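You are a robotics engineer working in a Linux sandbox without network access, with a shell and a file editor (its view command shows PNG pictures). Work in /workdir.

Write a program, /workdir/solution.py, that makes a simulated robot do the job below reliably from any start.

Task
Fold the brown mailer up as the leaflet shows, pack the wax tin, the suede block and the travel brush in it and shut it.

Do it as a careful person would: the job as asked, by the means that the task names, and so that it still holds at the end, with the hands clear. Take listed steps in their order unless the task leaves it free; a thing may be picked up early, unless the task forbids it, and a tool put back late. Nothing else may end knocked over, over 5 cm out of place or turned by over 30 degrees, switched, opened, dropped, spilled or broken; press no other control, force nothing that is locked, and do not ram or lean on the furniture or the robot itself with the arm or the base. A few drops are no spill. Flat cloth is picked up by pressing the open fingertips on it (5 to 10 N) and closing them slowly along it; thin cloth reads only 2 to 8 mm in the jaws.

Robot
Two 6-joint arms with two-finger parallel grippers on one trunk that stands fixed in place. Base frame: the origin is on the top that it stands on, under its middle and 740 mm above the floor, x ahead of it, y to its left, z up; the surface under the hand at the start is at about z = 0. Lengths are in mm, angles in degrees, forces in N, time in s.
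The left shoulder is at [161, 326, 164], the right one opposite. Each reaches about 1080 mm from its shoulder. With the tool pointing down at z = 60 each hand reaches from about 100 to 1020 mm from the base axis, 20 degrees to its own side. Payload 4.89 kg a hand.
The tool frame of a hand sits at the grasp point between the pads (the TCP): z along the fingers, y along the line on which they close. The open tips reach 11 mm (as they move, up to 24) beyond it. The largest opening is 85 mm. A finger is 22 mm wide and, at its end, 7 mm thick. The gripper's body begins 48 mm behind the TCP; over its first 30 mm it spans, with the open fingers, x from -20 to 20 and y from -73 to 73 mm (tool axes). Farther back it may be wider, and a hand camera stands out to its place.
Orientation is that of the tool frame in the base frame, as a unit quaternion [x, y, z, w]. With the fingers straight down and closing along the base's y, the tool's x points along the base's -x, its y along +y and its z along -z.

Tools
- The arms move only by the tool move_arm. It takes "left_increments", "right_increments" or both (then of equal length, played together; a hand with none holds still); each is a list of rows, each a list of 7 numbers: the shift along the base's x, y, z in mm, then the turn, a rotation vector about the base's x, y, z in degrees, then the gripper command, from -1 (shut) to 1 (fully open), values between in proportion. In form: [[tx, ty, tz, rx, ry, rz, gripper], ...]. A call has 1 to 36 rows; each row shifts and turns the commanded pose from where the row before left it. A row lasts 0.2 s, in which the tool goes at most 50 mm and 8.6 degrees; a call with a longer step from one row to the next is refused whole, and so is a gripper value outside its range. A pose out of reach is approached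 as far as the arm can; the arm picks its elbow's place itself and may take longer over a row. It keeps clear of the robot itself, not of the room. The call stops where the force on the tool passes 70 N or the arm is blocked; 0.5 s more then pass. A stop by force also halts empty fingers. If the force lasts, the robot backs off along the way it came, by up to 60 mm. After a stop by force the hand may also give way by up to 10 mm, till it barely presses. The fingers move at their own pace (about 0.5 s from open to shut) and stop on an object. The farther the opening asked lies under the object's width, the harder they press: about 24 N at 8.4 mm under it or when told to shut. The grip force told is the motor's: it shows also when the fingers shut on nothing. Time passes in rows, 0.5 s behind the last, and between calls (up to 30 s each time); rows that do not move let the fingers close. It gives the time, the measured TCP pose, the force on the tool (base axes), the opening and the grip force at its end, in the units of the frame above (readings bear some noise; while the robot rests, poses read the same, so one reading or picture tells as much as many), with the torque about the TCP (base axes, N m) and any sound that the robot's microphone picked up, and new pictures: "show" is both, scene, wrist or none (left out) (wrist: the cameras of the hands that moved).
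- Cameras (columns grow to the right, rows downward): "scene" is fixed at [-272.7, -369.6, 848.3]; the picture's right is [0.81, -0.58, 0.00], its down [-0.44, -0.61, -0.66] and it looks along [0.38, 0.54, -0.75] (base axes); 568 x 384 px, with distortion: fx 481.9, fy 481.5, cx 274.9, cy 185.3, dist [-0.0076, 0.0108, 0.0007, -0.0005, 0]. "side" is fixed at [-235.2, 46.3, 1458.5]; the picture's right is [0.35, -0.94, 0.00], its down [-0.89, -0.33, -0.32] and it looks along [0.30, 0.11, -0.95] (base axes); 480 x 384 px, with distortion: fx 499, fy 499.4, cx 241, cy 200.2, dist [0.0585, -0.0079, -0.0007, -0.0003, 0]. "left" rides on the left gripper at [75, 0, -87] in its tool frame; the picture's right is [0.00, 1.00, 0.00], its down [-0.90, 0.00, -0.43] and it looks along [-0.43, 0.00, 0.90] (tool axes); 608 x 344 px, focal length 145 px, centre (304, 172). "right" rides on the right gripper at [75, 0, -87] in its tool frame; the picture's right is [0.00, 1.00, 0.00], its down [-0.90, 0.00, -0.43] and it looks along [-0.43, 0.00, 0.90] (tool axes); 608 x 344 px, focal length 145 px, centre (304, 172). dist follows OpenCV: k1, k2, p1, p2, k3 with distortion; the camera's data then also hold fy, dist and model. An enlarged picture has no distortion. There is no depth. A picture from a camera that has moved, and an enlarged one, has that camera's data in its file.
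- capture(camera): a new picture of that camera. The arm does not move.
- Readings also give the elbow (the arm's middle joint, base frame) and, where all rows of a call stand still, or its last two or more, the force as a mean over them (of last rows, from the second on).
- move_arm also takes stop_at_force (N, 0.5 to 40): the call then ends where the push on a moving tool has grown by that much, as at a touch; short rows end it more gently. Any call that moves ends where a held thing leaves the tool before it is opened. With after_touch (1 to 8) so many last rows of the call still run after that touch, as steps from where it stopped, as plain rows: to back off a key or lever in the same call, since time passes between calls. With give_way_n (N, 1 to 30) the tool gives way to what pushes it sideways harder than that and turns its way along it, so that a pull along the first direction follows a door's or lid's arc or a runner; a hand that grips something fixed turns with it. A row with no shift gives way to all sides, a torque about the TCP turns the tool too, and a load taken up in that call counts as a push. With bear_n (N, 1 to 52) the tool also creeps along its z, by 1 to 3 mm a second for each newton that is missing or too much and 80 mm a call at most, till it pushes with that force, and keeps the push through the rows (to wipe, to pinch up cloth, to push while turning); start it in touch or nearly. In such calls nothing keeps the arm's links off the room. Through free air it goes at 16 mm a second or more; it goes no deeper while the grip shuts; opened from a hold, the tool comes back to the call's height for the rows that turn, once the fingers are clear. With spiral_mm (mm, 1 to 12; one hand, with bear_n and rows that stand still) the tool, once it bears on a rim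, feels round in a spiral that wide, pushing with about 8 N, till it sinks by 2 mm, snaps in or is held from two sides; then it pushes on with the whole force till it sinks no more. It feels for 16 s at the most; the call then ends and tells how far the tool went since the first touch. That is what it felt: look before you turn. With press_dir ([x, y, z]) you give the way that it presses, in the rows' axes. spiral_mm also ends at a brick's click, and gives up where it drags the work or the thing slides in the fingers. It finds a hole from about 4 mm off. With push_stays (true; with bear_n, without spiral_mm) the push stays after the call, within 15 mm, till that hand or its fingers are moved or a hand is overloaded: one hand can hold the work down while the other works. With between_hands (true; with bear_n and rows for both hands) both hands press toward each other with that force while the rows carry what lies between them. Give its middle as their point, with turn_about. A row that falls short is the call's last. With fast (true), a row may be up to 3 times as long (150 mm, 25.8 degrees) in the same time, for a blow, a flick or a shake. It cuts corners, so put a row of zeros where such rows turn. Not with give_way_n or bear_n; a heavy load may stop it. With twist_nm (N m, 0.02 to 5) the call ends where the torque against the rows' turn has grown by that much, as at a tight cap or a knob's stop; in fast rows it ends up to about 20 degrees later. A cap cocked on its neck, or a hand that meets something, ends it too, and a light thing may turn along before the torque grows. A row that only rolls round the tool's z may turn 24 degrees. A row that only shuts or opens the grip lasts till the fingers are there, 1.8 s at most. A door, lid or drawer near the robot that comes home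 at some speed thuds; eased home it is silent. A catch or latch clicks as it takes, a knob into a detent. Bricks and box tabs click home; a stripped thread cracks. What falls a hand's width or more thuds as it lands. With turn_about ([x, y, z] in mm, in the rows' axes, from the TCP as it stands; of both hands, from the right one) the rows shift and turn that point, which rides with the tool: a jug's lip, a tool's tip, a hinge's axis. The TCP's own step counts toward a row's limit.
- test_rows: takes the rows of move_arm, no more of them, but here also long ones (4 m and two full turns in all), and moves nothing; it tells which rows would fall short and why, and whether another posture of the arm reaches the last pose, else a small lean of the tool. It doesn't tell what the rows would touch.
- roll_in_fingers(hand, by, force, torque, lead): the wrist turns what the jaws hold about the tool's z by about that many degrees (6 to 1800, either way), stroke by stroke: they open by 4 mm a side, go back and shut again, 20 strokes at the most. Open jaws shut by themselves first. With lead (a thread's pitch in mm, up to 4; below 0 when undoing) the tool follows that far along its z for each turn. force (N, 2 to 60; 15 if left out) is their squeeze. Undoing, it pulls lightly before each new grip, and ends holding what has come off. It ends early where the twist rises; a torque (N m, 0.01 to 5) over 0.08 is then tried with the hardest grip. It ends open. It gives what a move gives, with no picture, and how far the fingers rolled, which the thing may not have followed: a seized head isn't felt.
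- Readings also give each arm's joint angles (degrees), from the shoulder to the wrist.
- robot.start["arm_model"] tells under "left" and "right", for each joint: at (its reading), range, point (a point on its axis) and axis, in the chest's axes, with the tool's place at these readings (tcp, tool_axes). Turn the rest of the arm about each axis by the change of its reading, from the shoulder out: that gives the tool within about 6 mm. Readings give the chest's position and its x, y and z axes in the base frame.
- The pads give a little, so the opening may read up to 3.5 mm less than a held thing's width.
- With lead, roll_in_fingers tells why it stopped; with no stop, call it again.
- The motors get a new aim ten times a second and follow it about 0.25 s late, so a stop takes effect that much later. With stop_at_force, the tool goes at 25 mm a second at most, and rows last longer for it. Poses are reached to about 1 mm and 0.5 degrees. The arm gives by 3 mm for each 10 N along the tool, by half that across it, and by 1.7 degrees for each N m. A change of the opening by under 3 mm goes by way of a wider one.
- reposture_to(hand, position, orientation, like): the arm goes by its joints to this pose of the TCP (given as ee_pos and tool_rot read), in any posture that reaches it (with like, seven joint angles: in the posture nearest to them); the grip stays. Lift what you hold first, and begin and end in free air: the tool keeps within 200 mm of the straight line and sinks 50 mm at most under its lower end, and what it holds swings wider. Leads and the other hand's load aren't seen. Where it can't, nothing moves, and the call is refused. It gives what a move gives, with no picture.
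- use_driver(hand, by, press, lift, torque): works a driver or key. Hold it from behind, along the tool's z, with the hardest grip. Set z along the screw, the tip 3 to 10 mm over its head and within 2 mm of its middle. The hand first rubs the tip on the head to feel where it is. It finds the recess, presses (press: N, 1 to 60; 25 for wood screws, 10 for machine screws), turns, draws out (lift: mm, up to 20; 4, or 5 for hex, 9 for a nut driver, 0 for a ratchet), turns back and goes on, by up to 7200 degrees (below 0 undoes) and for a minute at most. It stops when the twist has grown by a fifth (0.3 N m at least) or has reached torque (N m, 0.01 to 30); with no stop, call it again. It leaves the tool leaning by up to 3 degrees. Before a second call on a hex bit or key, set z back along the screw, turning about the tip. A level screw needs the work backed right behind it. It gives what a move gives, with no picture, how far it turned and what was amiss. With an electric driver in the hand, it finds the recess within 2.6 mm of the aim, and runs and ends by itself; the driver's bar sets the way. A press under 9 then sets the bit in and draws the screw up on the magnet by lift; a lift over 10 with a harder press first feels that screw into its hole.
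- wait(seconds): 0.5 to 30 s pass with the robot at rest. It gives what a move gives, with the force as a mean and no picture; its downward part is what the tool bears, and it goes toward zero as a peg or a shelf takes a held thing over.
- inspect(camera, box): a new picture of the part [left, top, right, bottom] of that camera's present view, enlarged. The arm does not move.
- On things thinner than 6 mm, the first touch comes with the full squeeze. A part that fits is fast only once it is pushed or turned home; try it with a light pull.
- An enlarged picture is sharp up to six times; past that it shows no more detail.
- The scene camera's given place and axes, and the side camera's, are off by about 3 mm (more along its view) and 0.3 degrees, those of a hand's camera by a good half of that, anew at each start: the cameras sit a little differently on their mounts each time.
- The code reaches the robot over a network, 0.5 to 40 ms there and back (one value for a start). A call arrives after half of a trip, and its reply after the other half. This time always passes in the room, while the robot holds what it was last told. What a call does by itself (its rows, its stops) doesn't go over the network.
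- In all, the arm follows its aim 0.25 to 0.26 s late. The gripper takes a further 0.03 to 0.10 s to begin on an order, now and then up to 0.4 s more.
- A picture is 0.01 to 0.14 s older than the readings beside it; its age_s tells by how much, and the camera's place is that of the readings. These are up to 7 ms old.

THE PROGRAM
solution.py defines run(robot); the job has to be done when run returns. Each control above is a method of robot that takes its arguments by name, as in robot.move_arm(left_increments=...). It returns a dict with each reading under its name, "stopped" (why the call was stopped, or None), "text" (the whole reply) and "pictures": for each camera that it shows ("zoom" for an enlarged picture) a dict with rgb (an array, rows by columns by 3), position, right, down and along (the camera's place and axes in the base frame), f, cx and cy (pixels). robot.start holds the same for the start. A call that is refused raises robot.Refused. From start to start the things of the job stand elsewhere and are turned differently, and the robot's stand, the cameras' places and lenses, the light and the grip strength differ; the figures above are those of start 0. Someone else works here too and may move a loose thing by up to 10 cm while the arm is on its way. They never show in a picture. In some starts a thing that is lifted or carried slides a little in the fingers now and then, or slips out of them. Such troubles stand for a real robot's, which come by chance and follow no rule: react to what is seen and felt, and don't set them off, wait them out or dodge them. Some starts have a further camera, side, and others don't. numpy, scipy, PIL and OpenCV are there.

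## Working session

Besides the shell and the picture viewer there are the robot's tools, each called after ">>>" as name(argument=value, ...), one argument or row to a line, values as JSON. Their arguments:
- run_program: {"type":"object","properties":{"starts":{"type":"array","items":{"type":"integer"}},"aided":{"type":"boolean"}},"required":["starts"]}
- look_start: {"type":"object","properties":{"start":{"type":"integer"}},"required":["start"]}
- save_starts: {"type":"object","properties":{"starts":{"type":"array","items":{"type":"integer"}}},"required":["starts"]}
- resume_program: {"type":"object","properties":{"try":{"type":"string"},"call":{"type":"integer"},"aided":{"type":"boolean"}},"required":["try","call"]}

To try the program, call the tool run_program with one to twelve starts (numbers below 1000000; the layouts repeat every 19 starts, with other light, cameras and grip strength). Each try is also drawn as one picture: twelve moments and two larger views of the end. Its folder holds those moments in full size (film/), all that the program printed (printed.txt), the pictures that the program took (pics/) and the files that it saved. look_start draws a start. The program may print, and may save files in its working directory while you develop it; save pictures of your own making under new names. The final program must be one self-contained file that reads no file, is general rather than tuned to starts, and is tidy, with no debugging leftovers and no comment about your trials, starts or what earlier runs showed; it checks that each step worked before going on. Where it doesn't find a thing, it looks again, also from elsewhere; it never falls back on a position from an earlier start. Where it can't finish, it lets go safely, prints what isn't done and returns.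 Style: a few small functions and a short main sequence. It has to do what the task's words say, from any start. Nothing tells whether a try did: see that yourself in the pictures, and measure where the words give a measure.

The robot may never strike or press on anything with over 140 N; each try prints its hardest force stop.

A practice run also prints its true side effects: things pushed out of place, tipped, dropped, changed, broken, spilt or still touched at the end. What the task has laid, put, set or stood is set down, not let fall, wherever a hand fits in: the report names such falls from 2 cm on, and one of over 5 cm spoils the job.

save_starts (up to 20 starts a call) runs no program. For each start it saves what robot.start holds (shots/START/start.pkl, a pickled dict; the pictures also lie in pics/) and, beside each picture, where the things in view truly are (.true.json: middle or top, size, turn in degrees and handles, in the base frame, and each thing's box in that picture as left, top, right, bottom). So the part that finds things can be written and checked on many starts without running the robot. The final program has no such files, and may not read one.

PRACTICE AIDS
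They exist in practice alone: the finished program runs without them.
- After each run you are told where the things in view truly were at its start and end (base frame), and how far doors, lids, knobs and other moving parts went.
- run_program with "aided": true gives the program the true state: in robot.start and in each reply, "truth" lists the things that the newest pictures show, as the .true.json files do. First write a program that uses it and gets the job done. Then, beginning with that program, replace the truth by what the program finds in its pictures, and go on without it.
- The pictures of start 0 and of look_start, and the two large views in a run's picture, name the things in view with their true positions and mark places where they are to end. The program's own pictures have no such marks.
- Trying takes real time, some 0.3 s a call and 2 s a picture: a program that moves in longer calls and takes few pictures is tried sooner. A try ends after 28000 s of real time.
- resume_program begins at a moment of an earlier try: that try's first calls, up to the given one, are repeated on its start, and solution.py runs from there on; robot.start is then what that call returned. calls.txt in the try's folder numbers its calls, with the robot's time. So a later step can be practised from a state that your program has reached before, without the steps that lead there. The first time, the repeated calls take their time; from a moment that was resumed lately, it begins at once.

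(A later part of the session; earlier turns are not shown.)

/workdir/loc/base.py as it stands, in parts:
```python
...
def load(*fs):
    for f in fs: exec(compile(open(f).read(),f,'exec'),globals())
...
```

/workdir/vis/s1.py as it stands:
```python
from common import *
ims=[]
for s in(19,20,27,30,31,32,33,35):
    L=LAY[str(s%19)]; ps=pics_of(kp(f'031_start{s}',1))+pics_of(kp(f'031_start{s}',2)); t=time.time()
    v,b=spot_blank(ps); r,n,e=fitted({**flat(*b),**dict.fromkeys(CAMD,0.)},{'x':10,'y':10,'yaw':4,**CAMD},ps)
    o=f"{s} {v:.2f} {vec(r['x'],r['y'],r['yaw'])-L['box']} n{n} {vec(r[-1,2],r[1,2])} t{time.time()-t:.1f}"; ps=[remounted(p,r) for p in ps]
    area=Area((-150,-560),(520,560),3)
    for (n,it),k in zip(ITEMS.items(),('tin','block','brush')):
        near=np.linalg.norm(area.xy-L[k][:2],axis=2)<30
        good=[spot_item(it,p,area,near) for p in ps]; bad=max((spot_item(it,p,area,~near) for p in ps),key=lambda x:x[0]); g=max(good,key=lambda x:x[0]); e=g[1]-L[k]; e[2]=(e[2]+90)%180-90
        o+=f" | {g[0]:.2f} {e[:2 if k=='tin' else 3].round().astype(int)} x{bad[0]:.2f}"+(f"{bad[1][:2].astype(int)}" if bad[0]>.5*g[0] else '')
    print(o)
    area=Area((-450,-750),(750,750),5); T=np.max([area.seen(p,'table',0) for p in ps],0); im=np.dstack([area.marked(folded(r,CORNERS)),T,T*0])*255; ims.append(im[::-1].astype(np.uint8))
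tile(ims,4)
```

```bash
cd /workdir; cat src/c_fold.py src/d_pack.py
```

```text
HINGE_X, HINGE_Y, WALL, LID, TUCK = 83.3, 48.7, 61.7, 94.9, 56.2
FINGER = 11.0


def outward(hand):
    return 90 - 90 * hand


def lowest(turn):
    """How far a corner of the shut fingertips lies under their middle."""
    return -min(turn.apply([[x, y, 0] for x in (-FINGER, FINGER) for y in (-7, 7)])[:, 2])


def press(arms, hand, xy, turn, newtons=32.0):
    """Pins the card under the shut fingertips."""
    level = CARD + lowest(turn)
    arms.go(hand, Way(vec(*xy, level + 4), turn, 0))
    arms.trust_reading(hand)
    arms.go(hand, Way(vec(*xy, level - 1), turn, pace=2.5), Way(vec(*xy, level - newtons / 3), pace=5))
    bear(arms, hand, newtons)


def bear(arms, hand, newtons):
    """Brings a pressing hand to that force."""
    for _ in range(3):
        missing = newtons - arms.force(hand)[2]
        if abs(missing) < 5:
            return
        arms.go(hand, Way(arms.at(hand).tip - [0, 0, missing / 3], pace=4))


def swing(hinge, out, radius, angles, back, up, pace):
    """Fingertip waypoints round a crease that lies on the table."""
    return [Way(vec(*(hinge + out * (radius * unit(a)[0] + back)), up + radius * unit(a)[1]), pace=pace) for a in angles]


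def catch_edge(arms, hand, hinge, out, length, turn):
    """Creases a flat flap up by its edge with the fingers' side; returns the waypoints that get under it."""
    beside, level, hold = hinge + out * (length + FINGER + 5), lowest(turn), arms.force(-hand)[2]
    arms.go(hand, Way(vec(*beside, level + 12), turn, 0))
    # Friction digs the tips in when they slide away from the shoulder, and lifts them the other way.
    away, across = arms.stretch_way(hand), vec(out[1], -out[0])
    aslant = across * np.sign(across @ away) * np.clip(4 - 12 * out @ away, 0, 10)
    for deeper in (0, 0.6, 1.2):
        low = level - 1.2 - 2 * out @ away - deeper
        arms.go(hand, Way(vec(*(beside + aslant), level + 4)))
        arms.trust_reading(hand)
        arms.go(hand, Way(vec(*(beside + aslant), low), turn, pace=2))
        arms.go(hand, Way(vec(*(beside - (9 + deeper) * out), low), pace=3))
        edge = (arms.felt(hand).tip[:2] - hinge) @ out - length; say(arms, 'catch', ())
        bear(arms, -hand, hold)
        arms.go(hand, *swing(hinge, out, length - 4, (0, 3, 7, 12), edge, low + 0.6, 4)); say(arms, 'lift', ())
        if arms.force(hand)[:2] @ out > 2.2:
            arms.go(hand, *swing(hinge, out, length - 3.5, range(18, 61, 7), edge, level - 0.8, 8)); say(arms, 'up')
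            again = swing(hinge, out, length, range(18, 44, 5), edge - 2.5, 3 - length * unit(18)[1], 8)
            return [Way(vec(*beside, 0.75 * length)), Way(vec(*beside, 3 + level), pace=25), *again]
        arms.go(hand, Way(vec(*beside, 15)))
    raise Failed("a flap would not lift")


def chain(wall, lid, hand_angle, slack=0.0, **rest):
    """The pinch on the tuck flap that gives the back wall and the lid's crease these angles."""
    y, z = vec(HINGE_Y, CARD / 2) + WALL * unit(wall) + (LID + slack) * unit(wall + lid) + 28 * unit(hand_angle)
    return Way(vec(30, y, z), down(0, 0, 90 - hand_angle), **rest)


def along(way, distance, **changes):
    """The waypoint moved along its own fingers."""
    return way._replace(tip=way.tip + way.turn.apply([0, 0, distance]), **changes)


def blend(*corners, steps=4):
    """Evenly spaced values between tuples of numbers."""
    return [np.add(a, np.subtract(b, a) * k / steps) for a, b in zip(corners, corners[1:]) for k in range(1, steps + 1)]


def grab_tuck(arms):
    hinge, out = vec(30, HINGE_Y + WALL + LID), vec(0, 1)
    press(arms, -1, (15, 135), down(180, -10, -25)); say(arms, 'press', ())
    arms.go(1, *catch_edge(arms, 1, hinge, out, TUCK, down(90)), Way(vec(30, hinge[1] + 6, 25), pace=10)); say(arms, 'tuck')
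    grip = chain(0, 0, 58, opening=34)
    arms.go(1, Way(vec(30, 262, 35), pace=25), Way(vec(30, 270, 70)), along(grip, -42))
    arms.trust_reading(1)
    arms.go(1, grip._replace(pace=15), Way(None, opening=0), *pause(0.4)); say(arms, 'pinch', ())
    arms.go(-1, Way(vec(15, 135, 40)))


def fold_back_wall(arms):
    press(arms, -1, (0, -24), down(-90, -17, -15), 38); look(arms, 'press')
    ways = lambda *corners: [chain(*angles, pace=22) for angles in blend(*corners)]
    arms.go(1, *ways((0, 0, 58, 0), (25, 0, 65, 4), (60, 0, 85, 5), (100, 0, 115, 5.5))); say(arms, 'A')
    arms.go(1, *ways((100, 0, 115, 5), (60, 0, 78, 3), (20, 0, 56, 2))); say(arms, 'B')
    arms.go(1, *ways((20, 0, 56, 2), (55, -50, 58, 0), (110, -70, 75, 0), (153, -80, 90, 0))); say(arms, 'D')
    arms.go(1, *pause(7), *ways((153, -80, 90, 0), (90, -40, 90, 0)))
    arms.go(1, Way(None, opening=40), along(arms.at(1), -45, opening=40)); say(arms, 'free')
    arms.go(-1, Way(vec(0, -24, 20)))


def fold_front_wall(arms):
    hinge, out = vec(66, -HINGE_Y), vec(0, -1)
    press(arms, -1, (-30, 28), down(-90, -18, -3), 38)
    arms.go(1, Way(vec(120, 0, 190), None, 0), Way(vec(60, -110, 90), down(-90)))
    start = catch_edge(arms, 1, vec(54, -HINGE_Y), out, 61.3, down(-90))
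    arms.go(1, *start, *swing(hinge, out, 45, (*range(45, 151, 15), 155), FINGER, CARD, 12)); say(arms, 'front')
    arms.go(1, *pause(7), *swing(hinge, out, 45, (120, 90, 70), 16, 5, 25), Way(vec(66, -95, 90))); say(arms, 'free')


def hold_floor(arms, hand):
    """Pins the floor on that hand's side, from above the walls."""
    turn = down(outward(hand), 14 * hand)
    arms.go(hand, Way(vec(60 * hand, 0, 85), turn, 0))
    press(arms, hand, (42 * hand, 0), turn, 25); look(arms, 'hold')


def fold_ear(arms, hand, end):
    """Sweeps a front (-1) or back (1) ear nearly flat onto its wall, so that it springs back to square."""
    def way(out, into, z, lean_out, lean_y, swivel=0, pace=14):
        turn = down(-90 + hand * swivel, hand * lean_out, lean_y)
        return Way(vec(hand * (HINGE_X + out), end * (HINGE_Y - into), z), turn, 0, pace)

    if end > 0:
        start = [way(66, 10, 85, 6, 0, 90, 45), way(66, -34, 14, 14, 8, 90, 30), way(33, -33, 12, 32, 10, 90, 25)]
        sweep = [way(30, 14, 12, 26, 10, 90), way(16, 29, 33, 16, 0, 45)]
    else:
        start = [way(66, -10, 85, 0, -6, 0, 45), way(64, -36, 12, 0, -6, 0, 30), way(32, -34, 10, 0, -10, 0, 25)]
        sweep = [way(29, 11, 10, 9, -11, 20), way(15, 29, 33, 12, 4)]
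    sweep += [way(-8, 32, 33, 10, 2 - 8 * end), way(-19, 26, 27, 5, -16 * end)]
    look(arms, 'pre'); arms.go(hand, *start)
    arms.trust_reading(hand)
    arms.go(hand, *sweep, way(-26, 21, 12, 4, -16 * end, 0, 8), way(-27, 16, 12, 4, -16 * end, 0, 4)); say(arms, 'ear')
    arms.go(hand, *pause(2), *sweep[:1:-1], way(16, 30, 33, 12, 4), way(30, 36, 85, 8, 0, 0, 45)); say(arms, 'free')


def right_walls(arms):
    """Nudges both long walls upright again, or their ears would stand too high for the side walls."""
    front = lambda y, z, pace=45: Way(vec(58, y, z), down(-90), 0, pace)
    back = lambda y, z, pace=45: Way(vec(30, y, z), down(0, 8, 8), 0, pace)
    arms.go(1, front(-20, 85), front(-88, 85), front(-88, 42), front(-58, 42, 10), *pause(1), front(-80, 42), front(-80, 90)); say(arms, 'front')
    arms.go(1, Way(vec(110, -30, 140)), Way(vec(120, 100, 200), down(0, 8, 8)), back(215, 200), back(215, 105), back(165, 112, 20),
            back(105, 145, 15), *pause(2)); say(arms, 'back')
    arms.go(1, back(190, 125, 25), back(195, 215), Way(vec(130, 100, 215)), Way(vec(150, 22, 130))); say(arms, 'back')


def roll_side(arms, hand):
    """Raises a side wall, rolls its inner wall over and down, and presses its tab home with the palm."""
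    def fork(x, z, lean, opening, y, tilt=12, pace=15):
        middle = vec(x, z) + opening / 2 * unit(-lean)
        return Way(vec(hand * middle[0], y, middle[1]), down(-90, hand * lean, tilt), opening, pace)

    turn, over = down(outward(hand), 0, 12), down(outward(-hand), -14 * hand, -4)
    arms.move({hand: [Way(arms.at(hand).tip * [1, 1, 0] + [0, 0, 85]), Way(vec(230 * hand, 22, 85), turn, 0)],
               -hand: [Way(arms.at(-hand).tip * [1, 1, 0] + [0, 0, 85]), *pause(0.6), Way(vec(122 * hand, -8, 85), over, 0)]})
    look(arms, 'pre'); press(arms, -hand, (122 * hand, -8), over)
    catch_edge(arms, hand, vec(150 * hand, 22), vec(hand, 0), 63.3, turn)
    arms.move({hand: [Way(vec(230 * hand, 22, 50)), fork(232, 45, 12, 0, 28, pace=45)], -hand: [*pause(0.6), Way(vec(122 * hand, -8, 85))]})
    hold_floor(arms, -hand)
    arms.go(hand, fork(228, 6, 12, 0, 28, pace=25))
    path = ((212, 8, 12, 0, 28), (175, 38, 18, 0, 20), (135, 66, 26, 0, 10), (100, 84, 34, 50, 0, 14), (72, 84, 40, 50, 0, 14),
            (50, 76, 40, 50, 0, 14), (46, 63, 25, 46, 0), (53, 38, 10, 35, 10, 0), (60, 30, 2, 30, 22, -22), (81, 24, 0, 4.5, 29, -39))
    arms.go(hand, *(fork(*p) for p in path)); say(arms, 'roll')
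    arms.go(hand, fork(81, 11, 0, 4.5, 29, -39, 5))
    for z in (6, 3, 0.5, -2, -4.5, -7):
        arms.go(hand, fork(81, z, 0, 4.5, 29, -39, 3)); say(arms, 'down', ())
        if arms.heard("click") or arms.force(hand)[2] > 54:
            break
    arms.go(hand, fork(81, 18, 0, 4.5, 29, -39), fork(74, 27, 0, 20, 29, -36), fork(74, 85, 0, 20, 0, 0, 45)); say(arms, 'free')


Grasp = namedtuple("Grasp", "room hand way width lean")


def grasps(item, hand, pose, leans, obstacles, ways=None):
    """Grasps of an item that lies at x, y, yaw in the base frame, the roomiest first."""
    found = []
    for across in ways or {item.across, True}:
        width = item.size[across]
        for twist in range(0, 360, 30) if item.size[0] == item.size[1] else (90 * across, 90 * across + 180):
            for lean in leans:
                turn = spin(z=pose[2] + twist) * down(-90, 0, lean)
                way = Way(vec(*pose[:2], 2.5 + FINGER * abs(unit(lean)[1])), turn, min(85, width + 35))
                found.append(Grasp(min(room(hand, way, obstacles), 45) - abs(lean) / 2, hand, way, width, lean))
    return sorted(found, key=lambda grasp: -grasp.room)


def pick(arms, grasp):
    """Takes a thing off the table; returns whether it is in the jaws."""
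    hand, way, shut = grasp.hand, arms.from_base(grasp.way), grasp.width - 10
    arms.go(hand, *route(arms, hand, way._replace(tip=way.tip + [0, 0, 45]), 170))
    arms.trust_reading(hand)
    arms.go(hand, way._replace(pace=15), Way(None, opening=shut, pace=8), *pause(0.6), Way(way.tip + [0, 0, 50], pace=20))
    return abs(arms.read(hand, "opening") - grasp.width + 1.5) < 5


def set_down(arms, hand, way, width):
    """Lowers a held thing until it touches, and lets go."""
    arms.go(hand, *route(arms, hand, way._replace(tip=way.tip + [0, 0, 80], opening=width - 10), 170))
    arms.trust_reading(hand)
    arms.go(hand, Way(way.tip + [0, 0, 20], way.turn, pace=20))
    arms.go(hand, Way(way.tip - [0, 0, 4], pace=4), stop_at_force=4)
    arms.go(hand, Way(None, opening=width + 7), *pause(0.4), Way(way.tip + [0, 0, 130], pace=25))


def stand_by(arms, hand):
    arms.go(hand, *route(arms, hand, arms.from_base(Way(vec(340, -hand * 250, 280), down(180), 0)), 280))
```

```bash
cd /workdir; cat src/e_close.py exp/dbg.py exp/h2.py exp/s1.py; cat b.sh lg.sh
```

```text
RIM_X, RIM_Z = 83.5, 63.5


def grip_side(arms, hand):
    """Takes the double side wall between the jaws, which also squares the box to the hand."""
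    turn = down(-90, 0, -15)
    arms.go(hand, Way(vec(hand * RIM_X, -30, 100), turn, 36))
    arms.trust_reading(hand)
    arms.go(hand, Way(vec(hand * RIM_X, -14, 40), turn, pace=20), Way(None, opening=0, pace=10), *pause(0.4))


def leave_side(arms, hand):
    arms.go(hand, Way(None, opening=30), along(arms.at(hand), -60, opening=30))


def fold_wing(arms, hand):
    """Pushes a lid wing forward from behind, sweeps it over, and pinches it flat on the lid."""
    def way(x, y, z, opening, swivel, pace=14, lean=36, tilt=14):
        turn = spin(x=-tilt) * spin(z=hand * swivel) * down(outward(hand), hand * lean)
        return Way(vec(hand * x, y, z) + turn.apply([0, -hand * opening / 2, 0]), turn, opening, pace)

    arms.go(hand, way(165, 50, 135, 0, 0, 45, 20, 0), way(165, 128, 100, 0, 0, 45, 25, 0), way(118, 126, 96, 0, 0, 30, 36, 5)); say(arms, 'behind')
    arms.go(hand, way(118, 90, 104, 10, 0), way(114, 44, 112, 50, 20)); say(arms, 'push')
    arms.go(hand, way(90, 36, 114, 70, 35)); say(arms, 'sweep')
    arms.go(hand, way(56, 42, 112, 60, 35)); say(arms, 'sweep')
    arms.go(hand, way(54, 54, 110, 30, 15, 6, 42), way(56, 60, 108, 2, 0, 4, 42), *pause(0.6)); say(arms, 'pinch')
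    arms.go(hand, way(56, 42, 112, 60, 20, 8), way(95, 36, 125, 70, 20), way(150, 30, 160, 50, 0, 40, 20, 0)); say(arms, 'free')


def chain_point(rise, tuck, distance):
    """Side view of a point past the tuck's crease, with the lid open by rise."""
    return vec(HINGE_Y + 4, WALL + 1) + LID * unit(180 - rise) + distance * unit(180 - rise + tuck)


def swing_lid(arms):
    """The left hand pushes the lid over the box; the right one holds the side wall until the wing comes."""
    def way(rise, pace=16):
        return Way(vec(0, *chain_point(rise, 46, 22) + 9 * unit(120 - rise)), down(-90), 0, pace)

    arms.go(-1, Way(vec(-60, 60, 235), down(-90), 0), Way(vec(0, 150, 215)), way(146, 30)); say(arms, 'behind')
    arms.go(-1, *(way(rise) for rise in (130, 115, 100, 88))); say(arms, 'lid')
    arms.go(1, Way(None, opening=30), Way(vec(RIM_X, -40, 85)), Way(vec(170, -20, 110))); say(arms, 'let go')
    arms.go(-1, *(way(rise) for rise in (75, 60, 45, 30, 14)), *pause(1)); say(arms, 'lid')
    arms.go(-1, way(30), way(50), way(65), Way(vec(-60, -60, 215))); say(arms, 'free')


def back_up(arms):
    """Stands the right fingers behind the top of the back wall."""
    turn = down(0, 16, 38)
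    arms.go(1, Way(vec(arms.at(1).tip[0], 100, 110), turn, 0), Way(vec(0, 100, 75)), Way(vec(0, 75, 48)))
    arms.trust_reading(1)
    arms.go(1, Way(vec(-4, HINGE_Y + 9, 48), turn, pace=5))


def finger_edge(y, z, lean, pace=10, above=0):
    """The waypoint that brings the back of the shut fingers to y and z, at that distance above their tips."""
    turn = down(-90, 0, lean)
    return Way(vec(0, y, z) + turn.apply([FINGER, 0, above]), turn, 0, pace)


def crease_tuck(arms):
    """Catches the tuck flap's edge in the step above the fingertips, and bends it well past square."""
    step = lambda y, z, lean, pace=10: finger_edge(y, z, lean, pace, 39)
    arms.go(-1, step(-100, 225, 5, 45), step(-100, 168, 5, 30)); say(arms, 'before')
    arms.go(-1, step(-56, 168, 5), step(-53, 150, 5)); say(arms, 'hook')
    arms.go(-1, step(-46, 118, 5), step(-31, 106, 0), *pause(3)); say(arms, 'hook')
    arms.go(-1, step(-60, 112, 0), step(-95, 125, 0, 16), step(-95, 215, 0, 45)); say(arms, 'free')


def tuck_in(arms):
    """Drags the tuck flap back by its face and down behind the front wall, through the thumb notch."""
    face = lambda rise, tuck, lean, pace=10: finger_edge(*chain_point(rise, tuck, 33), lean, pace)
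    arms.go(-1, face(80, 58, -8, 30)); say(arms, 'over')
    arms.trust_reading(-1)
    arms.go(-1, face(60, 64, -8), face(50, 72, -8), face(46, 84, -8)); say(arms, 'face')
    arms.go(-1, face(46, 100, -8), face(44, 114, -2)); say(arms, 'face')
    step = lambda y, z, lean, pace=6: finger_edge(y, z, lean, pace, 39)
    arms.go(-1, face(34, 114, 4), face(25, 108, 8), step(-33, 103, 12), step(-35, 102, 18, 3)); say(arms, 'face')


def press_lid(arms):
    """The right hand takes the lid over from the left one and presses it home."""
    top = lambda y, z, pace: Way(vec(25, y, z), down(0, 16, 38), 0, pace)
    arms.go(1, Way(arms.at(1).tip + [0, 5, 0], pace=2), top(64, 85, 15), top(12, 104, 20), top(10, 90, 6), top(10, 84, 3)); say(arms, 'face')
    arms.go(-1, finger_edge(-50, 106, 18, 6, 39), finger_edge(-85, 125, 0, 20, 39)); say(arms, 'off')
    arms.go(1, top(4, 76, 4), top(-10, 68, 4), *pause(8)); say(arms, 'shut')
    arms.go(1, top(-10, 76, 2), top(20, 110, 30)); say(arms, 'free')


def square_up(arms):
    """Nudges the front wall upright against the shut lid."""
    front = lambda y, z, pace: Way(vec(-12, y, z), down(-90), 0, pace)
    back_up(arms)
    arms.go(-1, front(-85, 85, 45), front(-85, 44, 25), front(-60, 44, 5), *pause(4)); say(arms, 'front')
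    arms.go(-1, front(-80, 44, 10), front(-80, 150, 45)); say(arms, 'free')
    arms.go(1, Way(vec(0, 80, 60), pace=10), Way(vec(60, 100, 150)))

np.set_printoptions(precision=1, suppress=True, linewidth=200)
SHORT={'front wall':'front','back wall':'back','lid':'lid','tuck flap':'tuck'}
for _s,_n in(('left','L'),('right','R')):
    SHORT.update({_s+' front ear':'fe'+_n,_s+' back ear':'be'+_n,_s+' lid wing':'w'+_n,_s+' outer wall':'o'+_n,_s+' wall top':'t'+_n,_s+' inner wall':'i'+_n})
def log(*a):
    with open('log.txt','a') as f: print(*a,file=f)
def things(r):
    t=r.get('truth') or []
    if isinstance(t,dict): t=t.get('things',t)
    return {x['name']:x for x in t}
def truth(A,cams=('scene','side')):
    T={}
    for c in cams:
        try: T.update(things(A.robot.capture(camera=c)))
        except A.robot.Refused: pass
    return T
def say(A,tag='',cams=('scene','side')):
    T=truth(A,cams); m=T.get('brown mailer')
    o=f"{tag} t={A.reading['time']:.1f} "+(f"[{m['centre'][0]:.0f} {m['centre'][1]:.0f} {m['centre'][2]:.0f} {m['yaw']:.0f} {m['tilt']}] " if m else '')
    o+=' '.join(f"{SHORT[n[13:]]}={t['now']:.0f}" for n,t in T.items() if 'now' in t and abs(t['now'])>1.5)
    for h in HANDS:
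        F=A.force(h); e=A.felt(h).tip-A.at(h).tip
        if F[2]>15 and np.linalg.norm(F[:2])<10: o+=f' |{HANDS[h][0]}{F[2]:.0f}'
        elif np.linalg.norm(F)>1.8: o+=f" |{HANDS[h][0]} F{F} e{e}"
        if 1<A.read(h,'opening')<84: o+=f" o{A.read(h,'opening')}"
    if A.reading['stopped']: o+=' STOP '+str(A.reading['stopped'])
    for line in A.reading.get('text','').split('\n'):
        if not line.startswith(('left_','right_','chest','time','left joints','right joints','stopped')) and line.strip(): o+=' ~'+line[:120]
    log(re.sub(r' (fe|be)[RL]=(8[6-9]|9[0-5])','',o)); return T
def reframe(A,T):
    m=T['brown mailer']; A.set_frame(m['centre'][0],m['centre'][1],m['yaw'])
def come_in(A):
    A.move({h:[Way(vec(*A.at(h).tip[:2],380),None,0)] for h in HANDS})
def look(A,tag):
    T=say(A,tag); keep(A,tag,('left','right','scene'),T=T)
    if 'brown mailer' in T: reframe(A,T)
import pickle
NSHOT=[0]
def keep(A,tag,cams=('left','right'),T=None):
    pics={}; T=dict(T or {})
    for c in cams:
        try: r=A.robot.capture(camera=c)
        except A.robot.Refused: continue
        pics[c]=r['pictures'][c]; T.update(things(r))
    NSHOT[0]+=1; pickle.dump(dict(tag=tag,pics=pics,truth=T,t=A.reading['time'],frame=(*A.origin[:2],A.axes.as_rotvec(degrees=True)[2]),hands={h:(*A.measured(h),A.opening[h]) for h in HANDS}),open(f'k{NSHOT[0]:02d}_{tag}.pk','wb')); return T
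def pose_of(A,name):
    t=truth(A,('scene','side'))
    if name not in t: t=truth(A,('left','right'))
    if name in t: LAST[name]=t[name]
    t=LAST[name]; return vec(*t['centre'][:2],t['yaw'])
LAST={}
def tray(A):
    come_in(A)
    A.go(-1,*route(A,-1,Way(vec(15,135,60),down(180,-10,-25),0),250)); A.go(1,*route(A,1,Way(vec(30,279,60),down(90),0),250))
    grab_tuck(A)
    A.set_frame(240,-10,-90); A.move({1:[chain(0,0,58,pace=20)],-1:[Way(vec(-62,-30,50),down(-90,-15,-15))]}); look(A,'dragged')
    fold_back_wall(A); look(A,'back'); fold_front_wall(A)
    A.go(-1,Way(vec(-45,15,85)))
    hold_floor(A,-1); fold_ear(A,1,-1); fold_ear(A,1,1)
    hold_floor(A,1); A.go(-1,Way(vec(-60,0,85))); fold_ear(A,-1,1); fold_ear(A,-1,-1)
    hold_floor(A,-1); A.go(1,Way(vec(50,0,85))); look(A,'ears'); right_walls(A)
    roll_side(A,1); roll_side(A,-1)
    A.move({h:[Way(vec(70*h,0,85)),Way(vec(130*h,0,160),down(-90))] for h in HANDS}); look(A,'TRAY')
def pack(A):
    OB=balls(((200,-70,30),(300,-70,30),45),((200,50,30),(300,50,30),45),((370,-110,150),(370,90,150),45))
    for name,it in ITEMS.items():
        p=pose_of(A,name); hand=1 if p[1]<0 else -1; stand_by(A,-hand)
        g=grasps(it,hand,p,[it.lean],OB,[it.across])[0]; log(name,p,round(g.room))
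        if g.room<10:
            g=grasps(it,hand,p,[0,-20,20,-32,32,-42,42],OB)[0]; log('stage',round(g.room),g.lean,g.width,pick(A,g))
            s=grasps(ITEMS['wax tin'],hand,(260,-hand*200,0),[g.lean],OB)[0]
            set_down(A,hand,A.from_base(s.way),g.width)
            p=pose_of(A,name); g=grasps(it,hand,p,[it.lean],OB,[it.across])[0]; log(name,p,round(g.room))
        log(pick(A,g))
        set_down(A,hand,Way(vec(*it.place,g.way.tip[2]+CARD),down(-90,0,it.lean)),g.width); T=truth(A,[HANDS[hand]])
        keep(A,'item')
        if name in T: log(A.axes.inv().apply(np.array(T[name]['centre'])-A.origin),T[name]['yaw'])
    A.go(1,*route(A,1,Way(vec(150,0,160),down(-90),0),200)); A.go(-1,*route(A,-1,Way(vec(-110,-20,160),down(-90),0),200))
def wings(A):
    look(A,'PACKED'); grip_side(A,-1); fold_wing(A,1); leave_side(A,-1)
    A.go(1,Way(vec(130,-30,130),down(-90))); look(A,'s'); grip_side(A,1); fold_wing(A,-1); look(A,'WINGS')
def shut(A):
    swing_lid(A); look(A,'l'); back_up(A); look(A,'b'); crease_tuck(A); look(A,'h'); tuck_in(A); keep(A,'in',T=truth(A)); press_lid(A); look(A,'p'); square_up(A)
    A.robot.wait(seconds=30); look(A,'done')
def run(robot):
    A=Arms(robot); LAST.update(things(robot.start)); reframe(A,LAST)
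    try: tray(A); pack(A); wings(A); shut(A)
    except Failed as e: log('FAILED',e)
    say(A,'end',('scene','side','left','right'))
def run(robot):
    A=Arms(robot)
    A.move({h:route(A,h,Way(vec(270,-h*150,300),down(180,25),0),330) for h in HANDS}); keep(A,'a',('left','right','scene','side'))
    r=robot.inspect(camera='right',box=[204,72,404,222]); p=r['pictures']['zoom']; log({k:(v.shape if k=='rgb' else v) for k,v in p.items()})
    A.move({h:route(A,h,Way(vec(360,-h*330,310),down(180,35),0),310) for h in HANDS}); keep(A,'b')
#!/bin/bash
cd /workdir; cat src/[a-y]_*.py exp/dbg.py "$@" > solution.py; python3 -m py_compile solution.py
#!/bin/bash
# lg.sh RUN [grep pattern]
cat /workdir/runs/$1*/log.txt | sed -E 's/ (o|t|i)[RL]=(8[5-9]|9[0-5])//g; s/ ~stops so far.*//; s/ ~head pan.*//; s/ t[RL]=84//g; s/ 1 (-?[0-9]+) 0\]/ \1]/' | grep -E "${2:-.}" | cut -c1-190
```

```bash
cd /workdir; cat vis/common.py vis/f1.py vis/f2.py vis/s1.py vis/sheet.py; python3 -c "
import json
L=json.load(open('loc/layouts.json'))
print(type(L)); 
for k,v in (L.items() if isinstance(L,dict) else enumerate(L)): print(k,v)
" | cut -c1-420; ls runs | tail -20; ls runs/032_start26
```

```text
import os; os.environ["OPENBLAS_NUM_THREADS"]="1"
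import pickle,glob,sys,cv2,json,time,numpy as np
np.set_printoptions(precision=1,suppress=True,linewidth=200)
for f in sorted(glob.glob('/workdir/src/[a-x]_*.py')): exec(compile(open(f).read(),f,'exec'),globals())
LAY=json.load(open('/workdir/loc/layouts.json'))
def kp(run,k): return pickle.load(open(glob.glob(f'/workdir/runs/{run}/k{k:02d}_*.pk')[0],'rb'))
def proj(p,X):
    d=(np.asarray(X,float)-p['position'])@np.array([p['right'],p['down'],p['along']]).T
    return d[...,:2]/d[...,2:]*p['f']+[p['cx'],p['cy']]
def say(*a,**k): pass
log=look=say
NM={'front wall':'front','back wall':'back','lid':'lid','tuck flap':'tuck'}
for s in('left','right'): NM.update({f'{s} front ear':f'{s} front ear',f'{s} back ear':f'{s} back ear',f'{s} lid wing':f'{s} wing',f'{s} outer wall':f'{s} wall',f'{s} wall top':f'{s} rim',f'{s} inner wall':f'{s} inner'})
def true_shape(T,last):
    s=dict(last); P={NM[n[13:]]:t for n,t in T.items() if 'now' in t}
    for n,t in P.items(): s[n]=t['now']
    ys=[];cs=[]
    for n,t in P.items():
        if n in('front','back','lid','tuck') or n.endswith(('wall','rim','inner')): ys.append((bearing(t['axis'])-bearing(PANELS[n][2])-s['yaw']+180)%360-180+s['yaw'])
    if ys: s['yaw']=np.mean(ys)
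    for n,t in P.items():
        if PANELS[n][0]=='floor': cs.append(np.array(t['pivot'][:2])-spin(z=s['yaw']).apply([*PANELS[n][1],0])[:2])
    if 'brown mailer' in T: cs.append(T['brown mailer']['centre'][:2])
    if cs: s['x'],s['y']=np.mean(cs,0)
    return s
def draw(p,shape,col=(255,255,0)):
    im=p['rgb'].copy(); m=silhouette(p,folded(shape,CORNERS)); im[cv2.morphologyEx(m,cv2.MORPH_GRADIENT,np.ones((2,2),np.uint8))>0]=col; return im
def tile(ims,n=3,f='/workdir/v.png'):
    ims=list(ims)
    while len(ims)%n: ims.append(ims[0]*0)
    cv2.imwrite(f,np.vstack([np.hstack(ims[i:i+n]) for i in range(0,len(ims),n)])[...,::-1])
def pics_of(d): return [tinted({**d['pics'][c],'hand':h}) for h,c in HANDS.items() if c in d['pics']]
CAMD={(h,i):(2 if i<3 else .2) for h in HANDS for i in range(6)}
def true_mount(run,ks=range(0,15)):
    s=flat(240,-10,-90); data=[]
    for i,f in enumerate(sorted(glob.glob(f'/workdir/runs/{run}/k*.pk'))):
        d=pickle.load(open(f,'rb')); s=true_shape(d['truth'],s)
        if i in ks and d['tag']!='item': data.append((s,pics_of(d)))
    m=dict.fromkeys(CAMD,0.)
    for near in(4,2,1.5,1):
        E=[];J=[]
        for s,ps in data:
            pts=np.vstack(folded(s,EDGES)); sh=[{**s,**m},*({**s,**m,k:m[k]+.1} for k in m)]
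            for p in ps: e,j=edge_errors(p,sh,[pts]*13,10); E.append(e); J.append(j*10)
        e=np.concatenate(E); J=np.vstack(J); w=J.T/(1+(e/near)**2)**2/16; sp=vec(*CAMD.values())
        st=np.linalg.solve(w@J+np.diag(sp**-2),w@e-vec(*m.values())/sp**2); m={k:m[k]+x for k,x in zip(m,st)}
    return m
from common import *
rng=np.random.default_rng(0); R={}; M={}; Hs={}
for run in('032_start25','032_start26','032_start36','032_start37'):
    s=flat(240,-10,-90); m=true_mount(run); print(np.round(vec(*m.values()),2).tolist())
    for i,f in enumerate(sorted(glob.glob(f'/workdir/runs/{run}/k*.pk'))):
        d=pickle.load(open(f,'rb')); s=true_shape(d['truth'],s)
        if d['tag']=='item' or (run[-2:]=='25' and i>15): continue
        pics=[remounted(p,m) for p in pics_of(d)]
        doubts={'x':6,'y':6,'yaw':3,**{k:(6 if abs(s[k])>5 and not k.endswith(('wall','rim','inner')) and not(i>14 and 'ear' in k) else 0) for k in CREASES}}; doubts={k:v for k,v in doubts.items() if v}
        if i>14: doubts.update(front=1.5,back=3)
        g={**s,**{k:s[k]+rng.normal(0,v*.6) for k,v in doubts.items()}}
        r,n,e=fitted(g,doubts,pics); E=spin(z=-s['yaw']).apply([r['x']-s['x'],r['y']-s['y'],0])
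        R.setdefault((i,d['tag']),[]).append(f"{E[0]:4.1f} {E[1]:4.1f} {r['yaw']-s['yaw']:4.1f} {n:3d} {np.median(e):4.1f}")
        for k in doubts: Hs.setdefault(k,[]).append(r[k]-s[k])
for k,v in R.items(): print(str(k[0]).rjust(2),k[1][:5].ljust(5),' | '.join(v))
print({k:round(float(np.sqrt(np.mean(np.square(v)))),1) for k,v in Hs.items()})
from common import *
run=sys.argv[1]; want=sys.argv[2].split(','); s=flat(240,-10,-90); ims=[]
for i,f in enumerate(sorted(glob.glob(f'/workdir/runs/{run}/k*.pk')),1):
    d=pickle.load(open(f,'rb')); s=true_shape(d['truth'],s)
    for c in('left','right'):
        if f'{i}{c[0]}' in want:
            p=d['pics'][c]; uv=pixels(p,in_view(p,np.array([s['x'],s['y'],40]))); x0,y0=int(np.clip(uv[0]-130,0,608-260)),int(np.clip(uv[1]-100,0,344-200))
            q={**p,'rgb':cv2.resize(p['rgb'][y0:y0+200,x0:x0+260],None,fx=2,fy=2,interpolation=cv2.INTER_CUBIC),'f':p['f']*2,'cx':(p['cx']-x0)*2+.5,'cy':(p['cy']-y0)*2+.5}
            ims.append(draw(q,s))
tile(ims)
from common import *
ims=[]
for s in(19,20,27,30,31,32,33,35):
    L=LAY[str(s%19)]; ps=pics_of(kp(f'031_start{s}',1))+pics_of(kp(f'031_start{s}',2)); t=time.time()
    v,b=spot_blank(ps); r,n,e=fitted({**flat(*b),**dict.fromkeys(CAMD,0.)},{'x':10,'y':10,'yaw':4,**CAMD},ps)
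    o=f"{s} {v:.2f} {vec(r['x'],r['y'],r['yaw'])-L['box']} n{n} {vec(r[-1,2],r[1,2])} t{time.time()-t:.1f}"; ps=[remounted(p,r) for p in ps]
    area=Area((-150,-560),(520,560),3)
    for (n,it),k in zip(ITEMS.items(),('tin','block','brush')):
        near=np.linalg.norm(area.xy-L[k][:2],axis=2)<30
        good=[spot_item(it,p,area,near) for p in ps]; bad=max((spot_item(it,p,area,~near) for p in ps),key=lambda x:x[0]); g=max(good,key=lambda x:x[0]); e=g[1]-L[k]; e[2]=(e[2]+90)%180-90
        o+=f" | {g[0]:.2f} {e[:2 if k=='tin' else 3].round().astype(int)} x{bad[0]:.2f}"+(f"{bad[1][:2].astype(int)}" if bad[0]>.5*g[0] else '')
    print(o)
    area=Area((-450,-750),(750,750),5); T=np.max([area.seen(p,'table',0) for p in ps],0); im=np.dstack([area.marked(folded(r,CORNERS)),T,T*0])*255; ims.append(im[::-1].astype(np.uint8))
tile(ims,4)
import pickle,glob,sys,cv2,numpy as np
run=sys.argv[1]; ks=[int(x) for x in sys.argv[2].split(',')]; ims=[]
for k in ks:
    f=glob.glob(f'/workdir/runs/{run}/k{k:02d}_*.pk')[0]; d=pickle.load(open(f,'rb'))
    for c in('left','right'):
        im=cv2.resize(d['pics'][c]['rgb'][...,::-1],(400,226),interpolation=cv2.INTER_AREA); cv2.putText(im,f'{k} {d["tag"]} {c[0]}',(3,14),0,.5,(0,255,255),1); ims.append(im)
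while len(ims)%4: ims.append(ims[0]*0)
cv2.imwrite('/workdir/v.png',np.vstack([np.hstack(ims[i:i+4]) for i in range(0,len(ims),4)]))
<class 'dict'>
0 {'box': [52, 166, -126], 'leaf': [517, 552, -87], 'tin': [133, -148, -144], 'block': [291, 280, -93], 'brush': [379, -31, 124]}
1 {'box': [132, 63, -86], 'leaf': [493, 354, -77], 'tin': [81, -286, -180], 'block': [24, 269, 140], 'brush': [289, -278, 122]}
2 {'box': [178, -49, -85], 'leaf': None, 'tin': [40, -263, -80], 'block': [199, 252, -19], 'brush': [308, -275, 135]}
3 {'box': [203, 14, -86], 'leaf': [514, 441, -81], 'tin': [69, -250, -54], 'block': [81, 182, 167], 'brush': [217, -138, 168]}
4 {'box': [142, 94, -98], 'leaf': [487, 505, -84], 'tin': [285, -159, -108], 'block': [294, 257, -54], 'brush': [129, -193, 142]}
5 {'box': [108, 169, -99], 'leaf': [477, 597, -73], 'tin': [139, -119, 87], 'block': [280, 325, 92], 'brush': [302, -36, -74]}
6 {'box': [163, -5, -83], 'leaf': [452, 511, -88], 'tin': [376, -193, -117], 'block': [61, 273, -143], 'brush': [38, -258, -72]}
7 {'box': [145, 49, -99], 'leaf': [500, 378, -103], 'tin': [158, -215, 175], 'block': [83, 279, 0], 'brush': [4, -167, 9]}
8 {'box': [98, -184, -65], 'leaf': [521, 217, -77], 'tin': [194, -340, -7], 'block': [241, 96, 160], 'brush': [357, -335, 175]}
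9 {'box': [154, -21, -60], 'leaf': [487, 422, -104], 'tin': [171, -174, 70], 'block': [160, 335, -14], 'brush': [172, -293, 63]}
10 {'box': [200, 42, -90], 'leaf': [475, 472, -90], 'tin': [120, -162, -101], 'block': [181, 374, 127], 'brush': [28, -180, -127]}
11 {'box': [222, -91, 87], 'leaf': None, 'tin': [122, 287, 106], 'block': [248, -439, 70], 'brush': [22, 124, 173]}
12 {'box': [184, 44, -92], 'leaf': [445, 458, -94], 'tin': [62, -213, 104], 'block': [199, 245, 164], 'brush': [187, -145, 49]}
13 {'box': [153, -58, -120], 'leaf': None, 'tin': [310, -226, 14], 'block': [115, 152, -87], 'brush': [112, -213, 33]}
14 {'box': [154, -6, 109], 'leaf': None, 'tin': [117, 281, -142], 'block': [189, -296, 42], 'brush': [212, 389, 12]}
15 {'box': [102, -136, 89], 'leaf': None, 'tin': [225, 109, -31], 'block': [264, -401, -141], 'brush': [34, 151, -175]}
16 {'box': [39, -176, 107], 'leaf': None, 'tin': [5, 141, 75], 'block': [179, -364, -18], 'brush': [118, 247, -10]}
17 {'box': [170, -51, -98], 'leaf': None, 'tin': [170, -331, -122], 'block': [19, 195, 42], 'brush': [317, -308, 89]}
18 {'box': [163, 87, -98], 'leaf': [459, 447, -94], 'tin': [214, -307, 135], 'block': [220, 367, -56], 'brush': [356, -197, -60]}
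026_start10
027_start10
028_start10
029_start10
029_start17
029_start18
029_start6
030_start18
031_start19
031_start20
031_start27
031_start30
031_start31
031_start32
031_start33
031_start35
032_start25
032_start26
032_start36
032_start37
calls.txt
film
film.png
k01_dragged.pk
k02_press.pk
k03_back.pk
k04_hold.pk
k05_pre.pk
k06_pre.pk
k07_hold.pk
k08_pre.pk
k09_pre.pk
k10_hold.pk
k11_ears.pk
k12_pre.pk
k13_hold.pk
k14_pre.pk
k15_hold.pk
k16_TRAY.pk
k17_item.pk
k18_item.pk
k19_item.pk
k20_PACKED.pk
k21_s.pk
k22_WINGS.pk
k23_l.pk
k24_b.pk
k25_h.pk
k26_in.pk
k27_p.pk
k28_done.pk
log.txt
pics
printed.txt
solution.py
```

```bash
cd /workdir; ./lg.sh 032_start26
```

```text
press t=20.3  |l31
catch t=24.6  |l31 |r F[-1.8 10.  10.2] e[0.7 4.5 2.5]
lift t=26.1  |l31 |r F[ 2.5 11.   0.5] e[ 1.3  4.  -1.1]
up t=28.0 [145 49 -99] tuck=58 |l31 |r F[0.6 6.7 8. ] e[0.5 3.2 1.5]
tuck t=31.6 [145 49 -99] tuck=103 |l32 |r F[ 0.2  4.4 -0.9] e[ 0.7  0.2 -2.2]
pinch t=38.2  |l31 |r F[-1.2 -4.2  0.5] e[ 1.1 -0.2 -0.4] o2.0
dragged t=42.2 [241 -8 2 -90 0] tuck=58 o2.0
press t=45.7 [241 -8 -90] tuck=58 |l35 o2.0
A t=50.4 [242 -9 2 -90 2] tuck=13 front=2 back=96 lid=4 |l36 |r F[ 5.4  1.9 -4.7] e[ 0.5  0.6 -2.8] o2.0
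B t=54.2 [242 -9 -90] tuck=37 back=20 |l34 o2.0
D t=58.3 [241 -9 -90] tuck=20 back=148 lid=-77 beL=-18 beR=-18 |l34 |r F[ 2.1  3.6 11.2] e[0.4 4.2 4.3] o2.0
free t=68.7 [241 -9 -90] back=82 tuck=42 beL=-13 lid=-41 beR=-13 |l35 o40.2
back t=69.5 [240 -8 -90] back=81 tuck=42 beL=-13 lid=-41 beR=-13 o40.2
catch t=81.0  |l36 |r F[-1.9 -5.2  1.1] e[-3.4 -2.9  0.1]
lift t=82.5  |l34 |r F[-1.7 -5.7 -0.3] e[-2.  -3.1 -1.3]
up t=84.5 [242 -9 -89] back=81 front=58 beL=-13 lid=-41 beR=-13 |l35 |r F[ 0.5 -2.5  0. ] e[-2.8 -2.5 -0.6]
front t=89.0 [242 -9 -89] back=81 feR=-19 front=148 beL=-13 feL=-19 beR=-13 lid=-41 |l35 |r F[ 1.7 -8.9 10.3] e[-1.9 -3.2  2.4]
free t=98.3 [242 -9 -89] back=81 beL=-13 front=89 lid=-41 feR=-15 feL=-15 beR=-13 |l35
hold t=105.5 [240 -8 -89] front=89 back=80 feL=-15 beL=-13 feR=-15 lid=-41 |l25
pre t=105.5 [240 -8 -89] front=89 back=80 feL=-15 beL=-13 feR=-15 lid=-41 |l25
ear t=111.8 [241 -8 -89] feR=167 front=80 back=80 beL=-13 feL=-15 beR=-13 lid=-41 |l26
free t=115.8 [241 -8 -89] back=80 front=78 beL=-13 feL=-15 beR=-13 |l25
pre t=115.8 [241 -8 -89] back=80 front=78 beL=-13 feL=-15 beR=-13 |l25
ear t=125.2 [241 -8 -89] beR=164 back=70 front=78 feL=-15 beL=-13 |l26
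free t=129.3 [241 -8 -89] front=78 back=70 feL=-15 beL=-13 |l26
hold t=134.7 [241 -8 -89] front=78 back=70 feL=-15 beL=-13 lid=-41 |l24 |r20
pre t=135.7 [241 -8 -89] front=78 back=70 feL=-15 beL=-13 lid=-41 |r20
ear t=143.4 [241 -8 -89] beL=160 back=71 front=78 feL=-15 lid=-42 |r20
free t=147.5 [241 -8 -89] front=78 back=68 feL=-15 |r20
pre t=147.5 [241 -8 -89] front=78 back=68 feL=-15 |r20
ear t=153.3 [242 -8 -89] feL=169 front=78 back=68 |r20
free t=157.3 [242 -8 -89] front=77 back=68 |r20
hold t=162.7 [242 -8 -89] front=77 back=68 lid=-41 |l25 |r18
ears t=163.7 [242 -8 -89] front=77 back=68 lid=-41 |l24
front t=169.5 [242 -8 -89] front=90 back=68 lid=-41 |l24
back t=178.4 [242 -8 -89] tuck=50 front=90 back=92 lid=-32 |l24
back t=181.8 [242 -8 -89] front=90 back=83 lid=-38 |l25
pre t=184.1 [241 -8 -89] front=90 back=82 lid=-38 tuck=45
catch t=191.7  |l29 |r F[18.   7.1  0. ] e[4.  2.  0.1]
lift t=193.4  |l30 |r F[14.   6.5  2.4] e[4.  1.3 0.1]
up t=195.3 [242 -8 2 -89 0] tR=12 iR=52 front=90 back=82 lid=-38 |l30 |r F[2.1 0.3 0.6] e[ 0.3 -0.7 -0.8]
hold t=202.6 [242 -8 -89] front=90 back=82 iR=22 lid=-38 |l28
roll t=209.6 [244 -8 -89] iR=125 tR=54 front=90 back=82 |l26 |r F[-1.7 -3.1  4.9] e[-0.3 -3.1  2.1] o6.3
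down t=211.6  |l26 |r26 o6.8
down t=212.3  |l26 |r36 o6.8 ~heard: click
free t=214.2 [245 -8 -89] front=90 back=82 |l27 o19.9
pre t=218.0 [244 -7 -89] front=90 back=82 lid=-39 tuck=44
catch t=225.3  |l F[-15.2   7.4   1.3] e[-3.6  1.5  1.5] |r32
lift t=227.1  |l F[-13.3   4.2   2.4] e[-3.3  1.4  1.8] |r32
up t=229.0 [245 -7 2 -89 1] tL=7 iL=57 front=90 back=82 lid=-39 |l F[-3.1 -0.8  5.9] e[-0.3  0.7  1.8] |r32
hold t=236.1 [245 -8 -88] front=90 back=82 iL=25 lid=-39 |r22
roll t=243.0 [247 -8 -90] iL=126 tL=53 front=89 |l F[-4.  -2.3  5.9] e[ 0.4 -1.6  2.5] o6.9 |r22
down t=245.6  |l26 o6.9 |r24
down t=246.3  |l33 o6.9 |r23 ~heard: click
free t=248.2 [247 -8 -90] front=89 back=82 o20.3 |r23
TRAY t=251.8 [247 -9 -90] o20.3
wax tin [ 163. -233.  149.] -30
stage 34 20 52 True
STOP stopped in row 6 (right hand): the force on the tool changed by as much as was asked; the 
wax tin [ 258. -201.   30.] 33
True
STOP stopped in row 6 (right hand): the force on the tool changed by as much as was asked; the 
[ 22. -17.  11.] -90.0
suede block [ 83. 279.   0.] -38
stage 21 -32 58 True
suede block [266. 199. 120.] 40
True
[16. 27. 10.] -90.0
travel brush [   4. -167.    9.] 4
stage 22 42 28 True
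STOP stopped in row 6 (right hand): the force on the tool changed by as much as was asked; the 
travel brush [ 260. -203.  120.] 33
True
STOP stopped in row 3 (right hand): the force on the tool changed by as much as was asked; the 
[-33.   1.  13.] -180.0
PACKED t=386.0 [246 -11 -90] lid=-39
behind t=392.6 [246 -12 -90] front=89 back=82 lid=-39 tuck=44 o6.5
push t=394.4 [244 -13 2 -91 0] wR=16 front=89 back=84 lid=16 o6.7 o50.4
sweep t=395.5 [245 -12 2 -90 0] wR=65 lid=15 front=89 o6.6 |r F[1.9 0.1 0.5] e[ 1.4 -3.7 -0.1] o70.6
sweep t=396.7 [247 -11 3 -89 1] wR=135 tuck=40 front=89 |l F[-4.1  0.5  0.1] e[-0.2 -2.4 -2.5] o6.5 |r F[ 6.  -0.5  4.3] e[ 3.  -1.4 -0.1] o61.2
pinch t=399.4 [243 -13 -91] wR=172 lid=-8 tuck=40 front=89 |l F[ 2.9 -0.4 -1. ] e[ 1.9 -2.5 -1.7] o6.5 |r F[-2.8  1.  -1.1] e[ 1.2 -2.1 -0. ] o6.4
free t=402.0 [245 -12 -90] front=89 wR=91 back=85 lid=-9 tuck=40 o6.3 o49.6
s t=406.3 [245 -12 -90] wR=91 front=89 lid=-9 o30.6 o49.6
behind t=412.9 [245 -10 -90] iR=96 wR=91 front=89 back=85 lid=-9 o6.5
push t=414.6 [244 -9 2 -89 0] iR=96 wL=20 wR=91 front=89 back=85 lid=15 o50.6 o6.6
sweep t=415.8 [245 -10 -90] iR=96 wL=82 wR=91 lid=14 front=89 tuck=36 o70.8 |r F[ 2.3  0.3 -0.1] e[-1.7  0.  -1.2] o6.3
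sweep t=417.0 [248 -12 3 -92 2] wL=140 iR=96 lid=4 wR=91 tuck=36 front=89 |l F[-11.6   1.    5.8] e[-0.2 -3.8  2.1] o62.2 |r F[10.4 -0.7 -0.1] e[ 0.  -0.4 -1.4] o6.8
pinch t=420.2 [243 -9 -89] wL=172 iR=96 lid=-9 wR=91 tuck=36 front=89 |l F[ 1.5  2.  -0.5] e[ 2.4 -3.8 -0.8] o6.9 o6.8
free t=422.8 [245 -10 -90] iR=96 wR=91 front=89 wL=93 back=86 lid=-8 tuck=36 o49.9 o6.6
WINGS t=422.8 [245 -10 -90] iR=96 wR=91 front=89 wL=93 back=86 lid=-8 tuck=36 o49.9 o6.6
behind t=427.0 [245 -10 -90] iR=96 tuck=36 wR=91 lid=-8 front=89 back=86 wL=93 o6.6
lid t=429.2 [245 -10 -90] tuck=38 iR=96 wR=91 lid=11 front=89 back=86 wL=93 o6.6
let go t=431.1 [245 -10 -90] tuck=39 lid=11 wR=91 tR=83 wL=93 iR=96 back=86 front=89 o30.6
lid t=434.7 [248 -10 -90] tuck=55 front=89 lid=74 wR=91 wL=93 tR=83 iR=96 |l F[ 0.5 -1.5  1.7] e[ 1.6 -3.5 -1.8] o30.6
free t=437.2 [249 -10 -89] wR=91 tR=83 tuck=45 iR=96 wL=93 lid=37 front=89 back=88 o30.6
l t=437.2 [249 -10 -89] wR=91 tR=83 tuck=45 iR=96 wL=93 lid=37 front=89 back=88 o30.6
b t=443.0 [249 -10 -89] back=88 lid=37 wR=91 wL=93 tR=83 iR=96 tuck=45
before t=444.4 [249 -10 -89] back=88 lid=37 tuck=45 wR=91 wL=93 tR=83 iR=96
hook t=446.4 [250 -10 -89] tuck=49 back=88 lid=36 wR=91 wL=93 front=89 tR=83 iR=96
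hook t=451.3 [251 -9 -90] back=88 tuck=106 lid=34 front=89 wR=91 wL=93 tR=83 iR=96 |r F[-0.8  1.5  1. ] e[-0.2  0.7  2.9]
free t=453.5 [251 -10 -90] back=88 lid=37 tuck=59 wR=91 wL=93 tR=83 iR=96 front=89
h t=453.5 [251 -10 -90] back=88 lid=37 tuck=59 wR=91 wL=93 tR=83 iR=96 front=89
over t=454.9 [251 -10 -90] back=88 tuck=59 lid=37 wR=91 wL=93 tR=83 iR=96 front=89
face t=457.3 [251 -10 -90] tuck=82 back=88 lid=51 front=89 wR=91 wL=93 tR=83 iR=96
face t=458.3 [251 -10 -90] tuck=118 back=88 lid=53 front=89 wL=93 wR=91 tR=83 iR=96 |l F[ 1.9 -1.9  1.1] e[-0.3 -1.1 -0.1] |r F[-0.1  1.9 -0.5] e[-0.1  1.1  2.9]
face t=460.2 [252 -10 -90] tuck=102 back=88 front=89 lid=68 wR=91 wL=93 tR=83 iR=96 |l F[-0.  -2.8  2.4] e[ 0.7 -1.1 -0.3] |r F[-0.6  3.3 -0.9] e[-0.   1.5  2.9]
face t=463.8 tuck=102 lid=68 front=89 wR=91 tR=83 back=88 iR=96
off t=465.6 lid=68 tuck=102 wR=91 tR=83 back=88 iR=96 front=89
shut t=476.3 lid=90 tR=83 wR=91 back=90 iR=96 tuck=90 front=89
free t=478.0 lid=90 tuck=90 front=89 tR=83 back=90 wR=91 iR=96
p t=478.0 lid=90 tuck=90 front=89 tR=83 back=90 wR=91 iR=96
front t=486.9 tuck=90 front=89 back=90 lid=90 wR=91 tR=83 iR=96
free t=488.5 back=90 lid=90 wR=91 tR=83 iR=96 tuck=90 front=89
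done t=490.2 lid=90 tuck=90 front=89 tR=83 back=90 wR=91 iR=96
end t=490.2 lid=90 tuck=90 front=89 tR=83 back=90 wR=91 iR=96
```

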